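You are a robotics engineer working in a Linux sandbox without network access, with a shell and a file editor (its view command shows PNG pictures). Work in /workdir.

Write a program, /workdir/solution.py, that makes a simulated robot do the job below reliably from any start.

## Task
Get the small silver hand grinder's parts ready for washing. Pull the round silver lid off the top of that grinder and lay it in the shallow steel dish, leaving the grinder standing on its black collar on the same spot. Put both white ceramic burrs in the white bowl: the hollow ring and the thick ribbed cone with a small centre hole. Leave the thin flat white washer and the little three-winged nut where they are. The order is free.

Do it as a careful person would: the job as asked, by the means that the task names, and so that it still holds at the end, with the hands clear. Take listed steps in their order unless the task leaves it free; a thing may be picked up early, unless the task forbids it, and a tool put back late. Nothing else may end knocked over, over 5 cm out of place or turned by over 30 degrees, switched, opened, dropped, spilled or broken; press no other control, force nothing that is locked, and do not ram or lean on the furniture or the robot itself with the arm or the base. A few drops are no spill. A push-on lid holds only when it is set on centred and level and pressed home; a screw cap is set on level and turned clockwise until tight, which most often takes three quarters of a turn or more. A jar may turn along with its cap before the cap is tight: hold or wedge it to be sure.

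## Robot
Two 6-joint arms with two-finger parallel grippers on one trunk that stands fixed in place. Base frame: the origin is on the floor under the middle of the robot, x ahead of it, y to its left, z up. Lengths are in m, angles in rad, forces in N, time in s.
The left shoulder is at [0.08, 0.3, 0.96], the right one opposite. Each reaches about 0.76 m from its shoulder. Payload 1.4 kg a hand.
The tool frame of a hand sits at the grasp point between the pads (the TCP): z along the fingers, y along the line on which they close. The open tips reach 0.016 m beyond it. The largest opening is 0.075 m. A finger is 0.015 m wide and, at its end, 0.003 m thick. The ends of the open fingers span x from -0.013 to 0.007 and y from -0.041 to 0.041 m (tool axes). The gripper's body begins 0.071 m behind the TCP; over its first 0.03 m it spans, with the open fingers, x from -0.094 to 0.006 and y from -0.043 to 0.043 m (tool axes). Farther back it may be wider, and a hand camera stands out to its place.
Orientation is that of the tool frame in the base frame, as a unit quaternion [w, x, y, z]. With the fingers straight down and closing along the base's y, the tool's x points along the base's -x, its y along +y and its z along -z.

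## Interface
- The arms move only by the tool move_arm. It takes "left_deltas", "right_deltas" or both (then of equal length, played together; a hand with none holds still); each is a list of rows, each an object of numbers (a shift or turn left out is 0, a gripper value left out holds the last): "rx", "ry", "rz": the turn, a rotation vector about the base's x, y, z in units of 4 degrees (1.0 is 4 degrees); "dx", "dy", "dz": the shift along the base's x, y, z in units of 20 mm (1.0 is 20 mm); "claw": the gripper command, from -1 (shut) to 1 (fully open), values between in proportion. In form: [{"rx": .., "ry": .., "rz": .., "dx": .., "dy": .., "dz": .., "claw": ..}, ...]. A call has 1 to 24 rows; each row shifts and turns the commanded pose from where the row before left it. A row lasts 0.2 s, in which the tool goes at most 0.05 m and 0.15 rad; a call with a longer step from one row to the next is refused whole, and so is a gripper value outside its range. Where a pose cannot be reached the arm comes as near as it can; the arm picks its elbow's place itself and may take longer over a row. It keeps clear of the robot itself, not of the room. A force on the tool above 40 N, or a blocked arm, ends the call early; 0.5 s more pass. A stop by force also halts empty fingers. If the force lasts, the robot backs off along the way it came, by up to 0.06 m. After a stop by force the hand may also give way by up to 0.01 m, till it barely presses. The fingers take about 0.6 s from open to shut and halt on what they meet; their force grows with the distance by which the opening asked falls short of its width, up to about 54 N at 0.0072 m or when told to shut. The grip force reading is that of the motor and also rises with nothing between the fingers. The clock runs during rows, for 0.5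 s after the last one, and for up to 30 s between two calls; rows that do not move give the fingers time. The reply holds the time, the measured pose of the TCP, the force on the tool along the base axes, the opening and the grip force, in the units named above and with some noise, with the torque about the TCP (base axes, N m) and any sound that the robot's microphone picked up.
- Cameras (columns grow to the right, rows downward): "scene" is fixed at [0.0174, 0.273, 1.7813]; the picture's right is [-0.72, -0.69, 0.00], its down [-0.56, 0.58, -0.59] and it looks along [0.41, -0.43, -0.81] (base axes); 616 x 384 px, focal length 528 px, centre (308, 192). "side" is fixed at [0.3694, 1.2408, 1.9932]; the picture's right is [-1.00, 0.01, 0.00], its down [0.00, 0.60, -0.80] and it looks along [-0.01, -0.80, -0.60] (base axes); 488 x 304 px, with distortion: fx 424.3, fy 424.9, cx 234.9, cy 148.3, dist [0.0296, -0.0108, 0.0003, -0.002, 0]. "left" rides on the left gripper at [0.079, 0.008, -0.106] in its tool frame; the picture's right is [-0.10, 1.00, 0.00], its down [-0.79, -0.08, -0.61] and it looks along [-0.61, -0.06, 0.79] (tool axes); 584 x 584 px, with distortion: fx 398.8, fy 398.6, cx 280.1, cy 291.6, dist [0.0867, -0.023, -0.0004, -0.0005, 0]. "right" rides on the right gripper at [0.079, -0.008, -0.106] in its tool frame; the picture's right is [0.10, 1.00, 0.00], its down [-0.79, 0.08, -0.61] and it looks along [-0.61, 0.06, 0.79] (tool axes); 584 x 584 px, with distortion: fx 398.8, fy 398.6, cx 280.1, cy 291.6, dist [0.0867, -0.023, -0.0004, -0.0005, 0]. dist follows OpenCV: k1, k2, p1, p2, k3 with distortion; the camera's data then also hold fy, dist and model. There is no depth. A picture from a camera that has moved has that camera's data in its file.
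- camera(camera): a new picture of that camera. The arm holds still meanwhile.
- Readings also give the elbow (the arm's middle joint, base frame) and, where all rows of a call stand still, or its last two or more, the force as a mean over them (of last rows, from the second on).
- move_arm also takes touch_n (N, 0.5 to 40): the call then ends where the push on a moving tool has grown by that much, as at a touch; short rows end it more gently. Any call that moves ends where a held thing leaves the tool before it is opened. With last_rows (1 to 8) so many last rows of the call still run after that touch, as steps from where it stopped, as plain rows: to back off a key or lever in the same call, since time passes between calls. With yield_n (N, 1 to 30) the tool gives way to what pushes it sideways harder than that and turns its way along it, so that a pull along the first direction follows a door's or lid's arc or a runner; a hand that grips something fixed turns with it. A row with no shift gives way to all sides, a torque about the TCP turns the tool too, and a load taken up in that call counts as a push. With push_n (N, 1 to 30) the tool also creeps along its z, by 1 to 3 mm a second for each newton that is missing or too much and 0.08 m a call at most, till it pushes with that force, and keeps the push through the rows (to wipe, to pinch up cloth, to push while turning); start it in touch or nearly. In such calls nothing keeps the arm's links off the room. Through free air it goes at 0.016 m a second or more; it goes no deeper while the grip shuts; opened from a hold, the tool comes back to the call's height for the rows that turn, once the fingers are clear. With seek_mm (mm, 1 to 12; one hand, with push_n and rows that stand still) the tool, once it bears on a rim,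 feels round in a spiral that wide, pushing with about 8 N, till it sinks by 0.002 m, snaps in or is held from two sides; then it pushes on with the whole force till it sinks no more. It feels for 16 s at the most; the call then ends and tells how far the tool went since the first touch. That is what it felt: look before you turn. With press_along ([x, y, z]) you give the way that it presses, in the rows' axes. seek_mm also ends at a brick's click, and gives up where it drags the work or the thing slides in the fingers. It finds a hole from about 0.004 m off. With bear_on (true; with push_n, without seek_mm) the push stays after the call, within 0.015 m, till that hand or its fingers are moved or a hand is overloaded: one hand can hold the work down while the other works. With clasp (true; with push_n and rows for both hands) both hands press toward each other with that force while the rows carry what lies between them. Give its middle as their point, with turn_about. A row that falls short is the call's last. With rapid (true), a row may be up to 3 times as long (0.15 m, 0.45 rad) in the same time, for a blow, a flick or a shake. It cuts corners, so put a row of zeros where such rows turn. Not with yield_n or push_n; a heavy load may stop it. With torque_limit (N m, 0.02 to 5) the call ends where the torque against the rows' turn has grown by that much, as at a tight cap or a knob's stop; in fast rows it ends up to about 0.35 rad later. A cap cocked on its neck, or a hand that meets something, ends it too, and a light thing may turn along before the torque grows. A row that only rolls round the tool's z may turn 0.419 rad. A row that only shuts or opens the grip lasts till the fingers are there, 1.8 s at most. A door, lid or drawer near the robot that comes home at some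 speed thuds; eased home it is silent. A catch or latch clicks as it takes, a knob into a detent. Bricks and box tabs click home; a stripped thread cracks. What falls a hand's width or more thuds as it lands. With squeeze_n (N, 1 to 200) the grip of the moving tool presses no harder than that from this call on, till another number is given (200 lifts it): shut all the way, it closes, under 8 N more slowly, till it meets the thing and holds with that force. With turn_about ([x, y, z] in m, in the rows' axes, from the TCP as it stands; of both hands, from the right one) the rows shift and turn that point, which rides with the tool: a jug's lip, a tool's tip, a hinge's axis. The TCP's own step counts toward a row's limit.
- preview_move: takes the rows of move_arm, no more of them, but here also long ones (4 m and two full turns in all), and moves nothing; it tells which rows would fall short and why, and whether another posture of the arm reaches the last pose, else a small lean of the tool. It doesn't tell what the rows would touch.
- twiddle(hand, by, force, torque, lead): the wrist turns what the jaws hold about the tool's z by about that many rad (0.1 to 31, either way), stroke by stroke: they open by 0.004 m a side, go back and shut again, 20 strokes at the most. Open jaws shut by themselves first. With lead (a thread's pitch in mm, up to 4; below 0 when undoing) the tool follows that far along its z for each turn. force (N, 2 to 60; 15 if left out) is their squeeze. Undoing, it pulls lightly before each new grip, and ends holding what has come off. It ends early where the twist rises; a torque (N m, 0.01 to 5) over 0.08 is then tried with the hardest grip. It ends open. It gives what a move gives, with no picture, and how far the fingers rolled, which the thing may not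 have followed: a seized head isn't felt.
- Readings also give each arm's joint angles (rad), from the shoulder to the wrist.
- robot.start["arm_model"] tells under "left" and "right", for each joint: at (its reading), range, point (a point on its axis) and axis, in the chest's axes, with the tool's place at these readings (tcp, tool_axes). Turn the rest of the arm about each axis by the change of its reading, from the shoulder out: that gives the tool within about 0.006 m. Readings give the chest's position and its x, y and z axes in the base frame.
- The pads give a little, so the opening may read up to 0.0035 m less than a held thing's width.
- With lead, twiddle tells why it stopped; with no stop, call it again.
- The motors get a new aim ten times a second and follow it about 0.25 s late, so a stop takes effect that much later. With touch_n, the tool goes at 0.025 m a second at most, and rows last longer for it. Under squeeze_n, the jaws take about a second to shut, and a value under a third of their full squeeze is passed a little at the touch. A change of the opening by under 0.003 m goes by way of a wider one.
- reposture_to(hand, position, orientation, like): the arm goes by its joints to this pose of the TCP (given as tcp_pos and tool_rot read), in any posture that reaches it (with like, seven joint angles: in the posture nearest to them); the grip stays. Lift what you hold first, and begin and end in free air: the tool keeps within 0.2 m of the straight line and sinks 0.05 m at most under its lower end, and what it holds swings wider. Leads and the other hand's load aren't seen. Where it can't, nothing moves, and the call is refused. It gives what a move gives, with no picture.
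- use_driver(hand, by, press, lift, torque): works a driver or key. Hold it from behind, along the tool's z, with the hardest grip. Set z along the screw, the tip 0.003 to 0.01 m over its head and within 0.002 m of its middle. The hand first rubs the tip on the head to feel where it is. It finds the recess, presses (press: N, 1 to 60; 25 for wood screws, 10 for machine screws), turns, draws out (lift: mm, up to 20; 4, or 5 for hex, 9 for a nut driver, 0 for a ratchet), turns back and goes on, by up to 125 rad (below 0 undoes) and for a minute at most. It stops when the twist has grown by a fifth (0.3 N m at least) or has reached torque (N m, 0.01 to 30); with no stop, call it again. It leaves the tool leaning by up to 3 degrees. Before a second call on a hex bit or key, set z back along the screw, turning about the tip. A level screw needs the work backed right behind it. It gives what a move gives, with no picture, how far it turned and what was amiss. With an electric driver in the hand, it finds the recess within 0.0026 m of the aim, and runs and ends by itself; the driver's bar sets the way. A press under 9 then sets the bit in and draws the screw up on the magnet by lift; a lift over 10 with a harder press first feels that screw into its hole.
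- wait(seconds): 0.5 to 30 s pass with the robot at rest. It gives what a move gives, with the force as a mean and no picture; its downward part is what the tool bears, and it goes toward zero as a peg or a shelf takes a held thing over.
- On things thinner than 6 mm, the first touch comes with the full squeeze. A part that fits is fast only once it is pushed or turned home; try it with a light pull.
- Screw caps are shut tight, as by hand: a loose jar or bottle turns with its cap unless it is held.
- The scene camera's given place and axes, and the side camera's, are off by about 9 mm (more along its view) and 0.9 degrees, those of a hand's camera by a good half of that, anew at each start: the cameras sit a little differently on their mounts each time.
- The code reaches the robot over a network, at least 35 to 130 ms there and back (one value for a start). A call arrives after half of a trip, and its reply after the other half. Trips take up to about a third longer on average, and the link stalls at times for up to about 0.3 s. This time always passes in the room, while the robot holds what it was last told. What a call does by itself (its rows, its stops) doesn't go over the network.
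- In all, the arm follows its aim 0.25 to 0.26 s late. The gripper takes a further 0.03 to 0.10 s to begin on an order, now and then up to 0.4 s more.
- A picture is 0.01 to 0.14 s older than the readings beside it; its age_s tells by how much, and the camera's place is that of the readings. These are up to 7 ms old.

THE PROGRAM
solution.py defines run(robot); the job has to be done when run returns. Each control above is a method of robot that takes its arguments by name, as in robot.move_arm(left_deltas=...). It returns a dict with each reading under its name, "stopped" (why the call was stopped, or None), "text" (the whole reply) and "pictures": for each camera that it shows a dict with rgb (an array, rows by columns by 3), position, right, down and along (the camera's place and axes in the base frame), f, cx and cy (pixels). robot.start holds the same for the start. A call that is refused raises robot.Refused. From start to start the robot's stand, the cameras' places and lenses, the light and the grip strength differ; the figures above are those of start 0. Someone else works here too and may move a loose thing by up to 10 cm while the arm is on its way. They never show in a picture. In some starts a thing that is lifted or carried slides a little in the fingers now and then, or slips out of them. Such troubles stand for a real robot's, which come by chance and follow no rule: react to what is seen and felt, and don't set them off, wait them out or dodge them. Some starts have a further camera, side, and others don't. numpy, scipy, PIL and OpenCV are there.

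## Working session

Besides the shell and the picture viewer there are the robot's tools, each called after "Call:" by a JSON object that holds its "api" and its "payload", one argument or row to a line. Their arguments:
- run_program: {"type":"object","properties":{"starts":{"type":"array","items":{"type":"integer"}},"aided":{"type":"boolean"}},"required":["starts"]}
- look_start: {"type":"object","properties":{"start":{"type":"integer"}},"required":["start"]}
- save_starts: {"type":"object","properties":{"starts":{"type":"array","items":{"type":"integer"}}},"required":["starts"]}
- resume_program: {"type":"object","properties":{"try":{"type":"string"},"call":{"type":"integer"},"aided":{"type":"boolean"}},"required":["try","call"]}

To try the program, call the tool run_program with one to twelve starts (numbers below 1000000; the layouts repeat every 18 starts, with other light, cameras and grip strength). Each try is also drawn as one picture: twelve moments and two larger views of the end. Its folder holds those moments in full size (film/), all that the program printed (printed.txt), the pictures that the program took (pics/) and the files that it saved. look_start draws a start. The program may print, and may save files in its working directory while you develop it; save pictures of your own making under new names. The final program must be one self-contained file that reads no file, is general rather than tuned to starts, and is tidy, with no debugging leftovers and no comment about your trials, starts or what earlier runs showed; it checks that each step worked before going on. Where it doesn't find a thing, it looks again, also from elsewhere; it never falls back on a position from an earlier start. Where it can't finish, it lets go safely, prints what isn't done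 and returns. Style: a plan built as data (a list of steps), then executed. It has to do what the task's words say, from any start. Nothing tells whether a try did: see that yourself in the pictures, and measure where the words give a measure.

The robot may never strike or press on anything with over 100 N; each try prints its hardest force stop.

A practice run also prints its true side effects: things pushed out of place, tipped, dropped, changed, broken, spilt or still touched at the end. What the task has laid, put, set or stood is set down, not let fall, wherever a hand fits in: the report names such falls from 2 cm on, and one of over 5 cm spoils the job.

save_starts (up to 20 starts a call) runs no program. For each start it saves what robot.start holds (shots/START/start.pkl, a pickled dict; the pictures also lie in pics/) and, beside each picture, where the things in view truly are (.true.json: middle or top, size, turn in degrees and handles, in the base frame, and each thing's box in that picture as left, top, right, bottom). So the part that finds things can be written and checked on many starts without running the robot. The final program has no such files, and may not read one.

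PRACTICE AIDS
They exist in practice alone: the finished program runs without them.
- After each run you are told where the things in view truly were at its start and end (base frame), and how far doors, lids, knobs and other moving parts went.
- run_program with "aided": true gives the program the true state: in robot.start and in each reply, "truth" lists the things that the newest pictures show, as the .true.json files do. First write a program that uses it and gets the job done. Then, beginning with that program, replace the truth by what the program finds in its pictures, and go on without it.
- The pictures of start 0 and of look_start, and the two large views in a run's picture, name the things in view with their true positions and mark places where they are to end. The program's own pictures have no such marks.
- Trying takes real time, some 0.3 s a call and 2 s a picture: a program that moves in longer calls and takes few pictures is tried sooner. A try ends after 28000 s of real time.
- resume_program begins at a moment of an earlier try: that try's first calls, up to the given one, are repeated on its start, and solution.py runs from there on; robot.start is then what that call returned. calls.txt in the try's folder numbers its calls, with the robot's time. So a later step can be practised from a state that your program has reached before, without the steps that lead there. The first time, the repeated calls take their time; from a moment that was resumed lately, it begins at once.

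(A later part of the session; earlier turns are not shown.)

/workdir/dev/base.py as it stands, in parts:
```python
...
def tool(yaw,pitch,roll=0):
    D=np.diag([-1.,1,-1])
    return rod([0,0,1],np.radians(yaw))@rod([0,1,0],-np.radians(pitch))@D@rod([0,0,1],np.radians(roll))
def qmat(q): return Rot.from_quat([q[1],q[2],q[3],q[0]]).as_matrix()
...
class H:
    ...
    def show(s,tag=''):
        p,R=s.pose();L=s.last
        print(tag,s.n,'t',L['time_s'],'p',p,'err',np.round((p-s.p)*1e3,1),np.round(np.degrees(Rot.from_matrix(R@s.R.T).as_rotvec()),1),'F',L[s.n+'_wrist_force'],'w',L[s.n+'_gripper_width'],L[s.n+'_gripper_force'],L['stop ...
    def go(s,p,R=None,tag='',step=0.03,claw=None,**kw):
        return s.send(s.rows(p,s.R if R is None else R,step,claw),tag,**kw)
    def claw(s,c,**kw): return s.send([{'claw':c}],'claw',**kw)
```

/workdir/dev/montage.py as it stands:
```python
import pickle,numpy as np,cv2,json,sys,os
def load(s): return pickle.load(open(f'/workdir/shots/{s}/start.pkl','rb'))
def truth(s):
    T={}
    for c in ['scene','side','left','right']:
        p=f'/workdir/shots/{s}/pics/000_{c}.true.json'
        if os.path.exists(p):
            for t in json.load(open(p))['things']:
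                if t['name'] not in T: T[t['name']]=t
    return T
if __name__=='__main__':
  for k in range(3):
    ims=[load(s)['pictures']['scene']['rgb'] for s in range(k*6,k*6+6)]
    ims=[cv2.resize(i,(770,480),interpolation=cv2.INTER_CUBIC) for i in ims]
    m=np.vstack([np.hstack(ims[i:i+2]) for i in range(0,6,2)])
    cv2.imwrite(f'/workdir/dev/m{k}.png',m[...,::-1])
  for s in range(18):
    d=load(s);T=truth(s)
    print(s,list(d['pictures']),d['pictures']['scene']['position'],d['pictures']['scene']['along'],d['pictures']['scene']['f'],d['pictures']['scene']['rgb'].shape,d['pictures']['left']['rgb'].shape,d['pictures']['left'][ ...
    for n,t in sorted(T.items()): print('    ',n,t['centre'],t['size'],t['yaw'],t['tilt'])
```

View /workdir/dev/z.png

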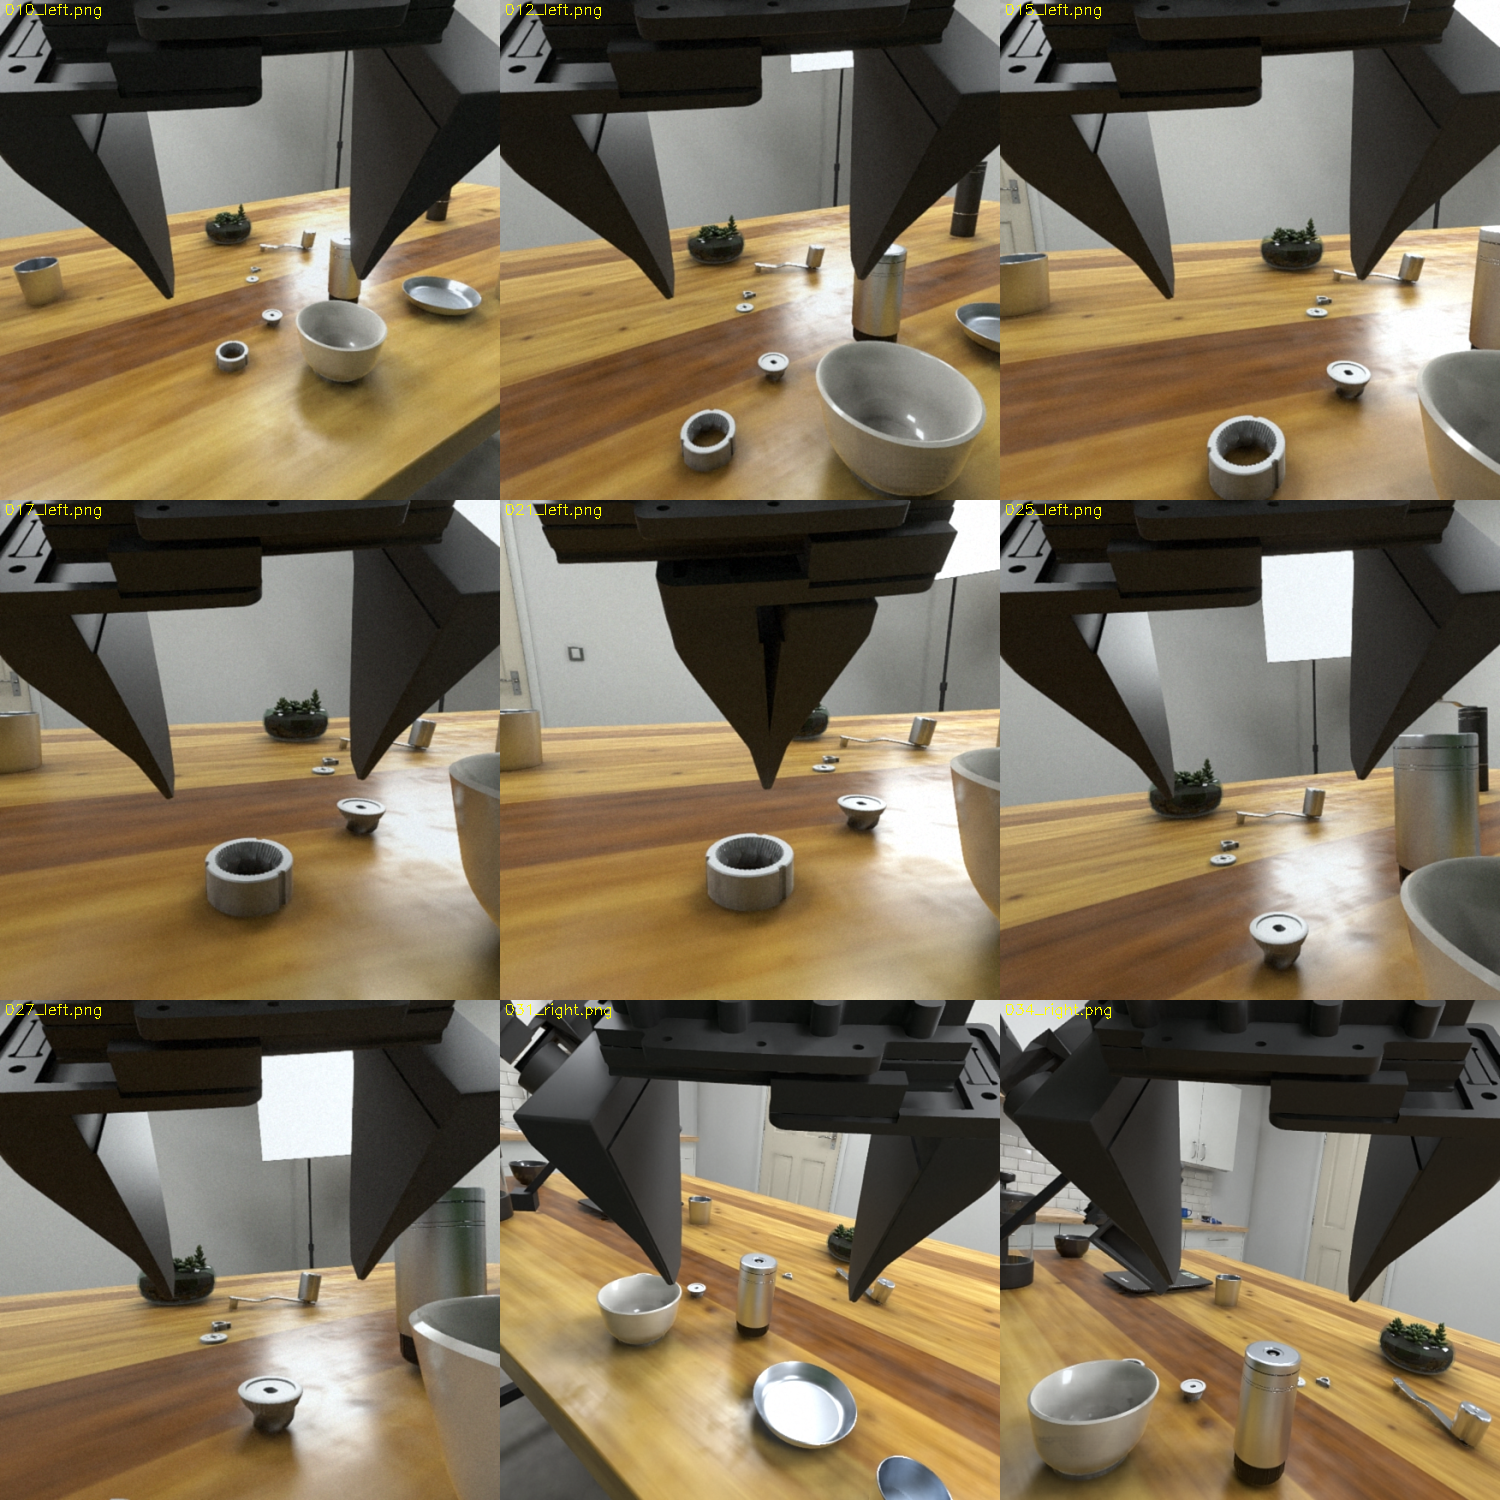

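```bash
cd /workdir; python3 - <<'E'
import cv2,numpy as np
def g(n,x,y,w,k):
    i=cv2.imread(f'runs/002_start9/pics/{n}.png')[::-1,::-1]
    return cv2.resize(np.ascontiguousarray(i[y:y+w,x:x+w]),(k,k),interpolation=cv2.INTER_CUBIC)
a=g('027_left',260,420,110,500);b=g('017_left',230,380,120,500);c=g('025_left',434,250,150,500)
d=g('034_right',220,384,200,500);e=g('037_right',200,420,164,500);f=g('031_right',280,400,150,500)
cv2.imwrite('dev/z.png',np.vstack([np.hstack([a,b,c]),np.hstack([d,e,f])]))
E
```

```text
(no output)
```

View /workdir/dev/z.png

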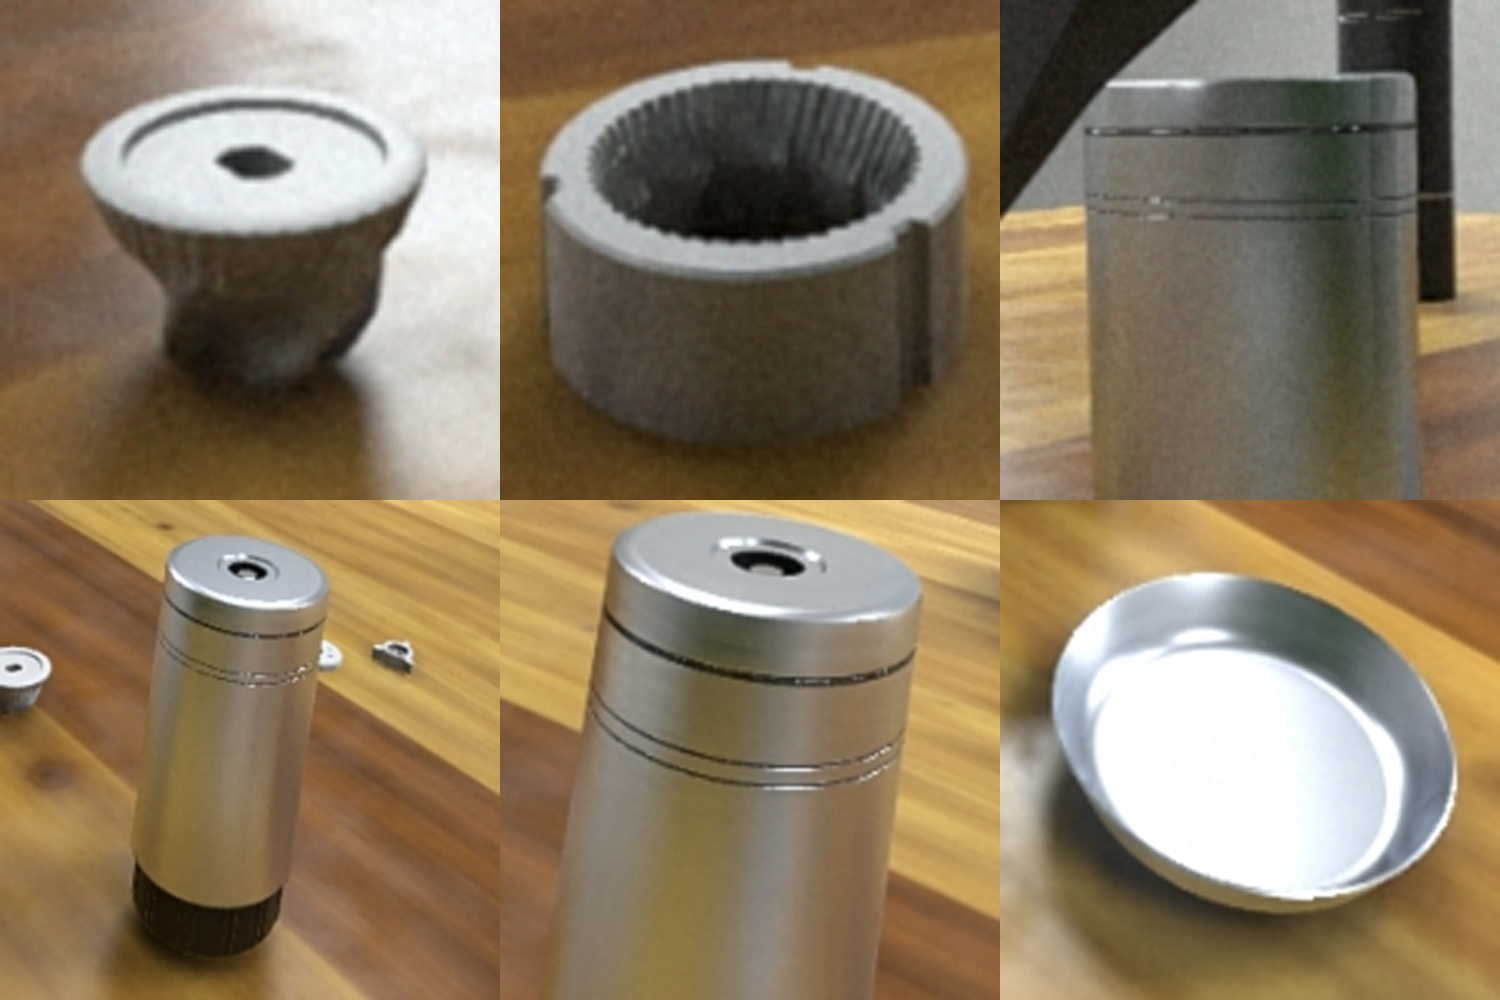

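```bash
cd /workdir; python3 - <<'E'
import cv2,numpy as np
out=[]
for n in ['017_left','019_left']:
    i=cv2.imread(f'runs/002_start9/pics/{n}.png')[::-1,::-1][:370].astype(float)
    i=(255*(i/255)**0.5).astype(np.uint8)
    i=cv2.resize(i,None,fx=2.5,fy=2.5,interpolation=cv2.INTER_CUBIC)
    for x in range(0,584,50):
        cv2.line(i,(int(x*2.5),0),(int(x*2.5),10),(0,255,255));cv2.putText(i,str(x),(int(x*2.5),22),0,0.4,(0,255,255))
    for y in range(0,370,50):
        cv2.line(i,(0,int(y*2.5)),(10,int(y*2.5)),(0,255,255));cv2.putText(i,str(y),(12,int(y*2.5)+4),0,0.4,(0,255,255))
    out.append(i)
cv2.imwrite('dev/z.png',np.vstack(out))
E
python3 - <<'E'
import sys; sys.path.insert(0,'/workdir/dev')
from montage import *
from base import *
for s in range(0,18,4):
    d=load(s)
    for h in ('left','right'):
        c=d['pictures'][h];R=qmat(d[h+'_tool_rot']);p=np.array(d[h+'_tcp_pos'])
        print(s,h,R.T@(c['position']-p),R.T@c['right'],R.T@c['along'],c['f'],c['cx'],c['cy'],c.get('dist'))
E
```

```text
0 left [ 0.079   0.0072 -0.1049] [-0.0983  0.9952 -0.002 ] [-0.6102 -0.0586  0.7901] 398.8 280.1 291.6 [ 0.0867 -0.023  -0.0004 -0.0005  0.    ]
0 right [ 0.0796 -0.0077 -0.1063] [ 0.0975  0.9952 -0.0008] [-0.6102  0.0605  0.79  ] 398.8 280.1 291.6 [ 0.0867 -0.023  -0.0004 -0.0005  0.    ]
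4 left [ 0.0791  0.007  -0.1047] [-0.1     0.995  -0.0004] [-0.6101 -0.0609  0.7899] 398.8 280.1 291.6 [ 0.0867 -0.023  -0.0004 -0.0005  0.    ]
4 right [ 0.0798 -0.0082 -0.1065] [0.0948 0.9955 0.0009] [-0.611   0.0575  0.7895] 398.8 280.1 291.6 [ 0.0867 -0.023  -0.0004 -0.0005  0.    ]
8 left [ 0.0801  0.0089 -0.1051] [-0.0974  0.9953  0.0016] [-0.608  -0.0608  0.7916] 398.8 280.1 291.6 [ 0.0867 -0.023  -0.0004 -0.0005  0.    ]
8 right [ 0.0794 -0.0074 -0.1064] [ 0.0976  0.9952 -0.0008] [-0.6067  0.0603  0.7927] 398.8 280.1 291.6 [ 0.0867 -0.023  -0.0004 -0.0005  0.    ]
12 left [ 0.0789  0.007  -0.1048] [-0.0976  0.9953  0.0001] [-0.6093 -0.0598  0.7906] 398.8 280.1 291.6 [ 0.0867 -0.023  -0.0004 -0.0005  0.    ]
12 right [ 0.0795 -0.0082 -0.1064] [ 0.0974  0.9952 -0.0004] [-0.6091  0.0599  0.7907] 398.8 280.1 291.6 [ 0.0867 -0.023  -0.0004 -0.0005  0.    ]
16 left [ 0.0791  0.007  -0.1047] [-0.096   0.9954  0.0006] [-0.6086 -0.0592  0.7912] 398.8 280.1 291.6 [ 0.0867 -0.023  -0.0004 -0.0005  0.    ]
16 right [ 0.0799 -0.0075 -0.1061] [0.0983 0.9951 0.0004] [-0.6081  0.0597  0.7916] 398.8 280.1 291.6 [ 0.0867 -0.023  -0.0004 -0.0005  0.    ]
```

View /workdir/dev/z.png

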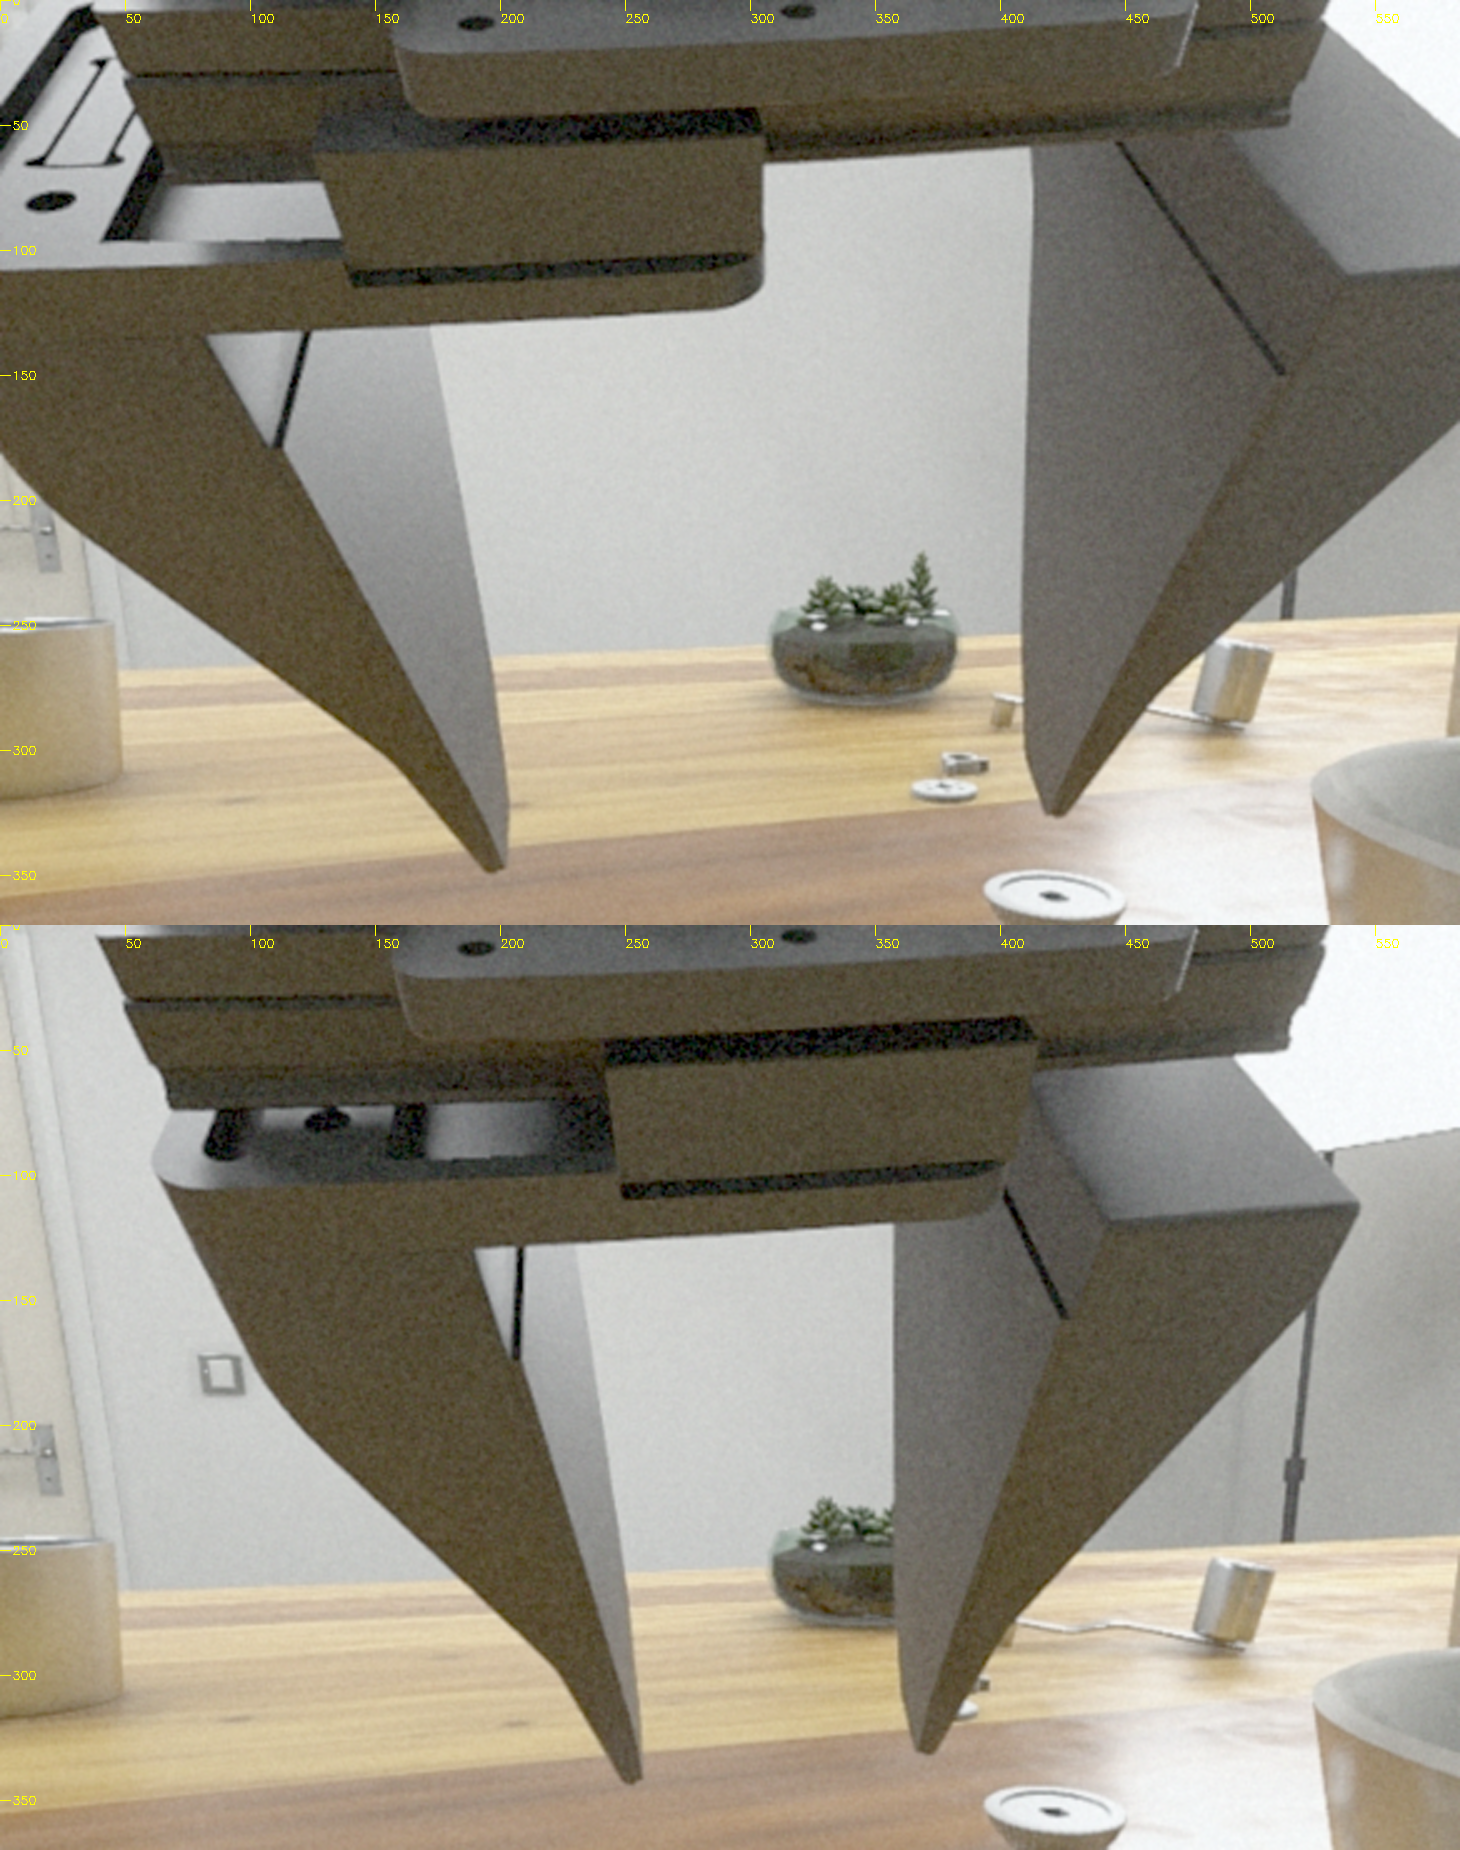

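```bash
cd /workdir; cat dev/base.py > solution.py; cat >> solution.py <<'E'
def run(robot):
    L,Rt=H(robot,'left'),H(robot,'right')
    T={t['name']:t for t in robot.start['truth']}
    log=[]
    def pic(c,tag):
        r=robot.camera(camera=c); r['tag']=tag; log.append(r)
        for t in r['truth']:
            if t['name'] in T and np.abs(np.array(T[t['name']]['centre'])-t['centre']).max()>0.002: print('MOVED',r['time_s'],t['name'],T[t['name']]['centre'],t['centre'],t['yaw'])
            T[t['name']]=t
        return r
    def P(n):
        t=[v for k,v in T.items() if k.endswith(n)][0]
        return np.array([*t['centre'][:2],t['foot_top_z'][1]])
    def lean(p,h):
        d=p[:2]-[0.06,0.3 if h is L else -0.3]; r=np.linalg.norm(d)
        return np.degrees(np.arctan2(d[1],d[0])), np.clip(8+(r-0.45)*210+(p[2]-0.91)*130,15,68)
    def near(h,n,back,up,tag,dy=0):
        p=P(n); yaw,pitch=lean(p+[0,0,0.02],h); yaw+=dy
        q=p+[-back*np.cos(np.radians(yaw)),-back*np.sin(np.radians(yaw)),up]
        h.go([h.p[0],h.p[1],max(h.p[2],1.07)]); h.go([q[0],q[1],max(q[2],1.07)],tool(yaw,pitch)); h.go(q); pic(h.n,tag)
    for h in (L,Rt):
        h.go([h.p[0],h.p[1],1.05],tool(0,10),tag='up')
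    SL=([0.36,0.22,1.12],tool(-35,28));SR=([0.36,-0.24,1.12],tool(25,28))
    L.go(*SL);Rt.go(*SR)
    for h in (L,Rt):
        for c in (1,0,-0.8):
            h.claw(c); pic(h.n,'survey')
        h.claw(1)
    pic('scene','survey')
    near(L,'ring burr',0.05,0.10,'ring_far');near(L,'ring burr',0.015,0.04,'ring')
    near(L,'cone burr',0.015,0.06,'cone',-8);near(L,'bowl',0.02,0.07,'bowl')
    near(L,'grinder lid',0.07,0.06,'lid');pic('right','other')
    L.go(*SL)
    near(Rt,'dish',0.03,0.08,'dish');near(Rt,'grinder lid',0.03,0.045,'lid');pic('left','other')
    Rt.go(*SR);pic('scene','end')
    pickle.dump(log,open('log.pkl','wb'))
E
sed -i "s/^        print(tag,s.n/        if tag or L['stopped']: print(tag,s.n/; s/s.send(\[{'claw':c}\],'claw'/s.send([{'claw':c}],''/" solution.py
```

```text
(no output)
```

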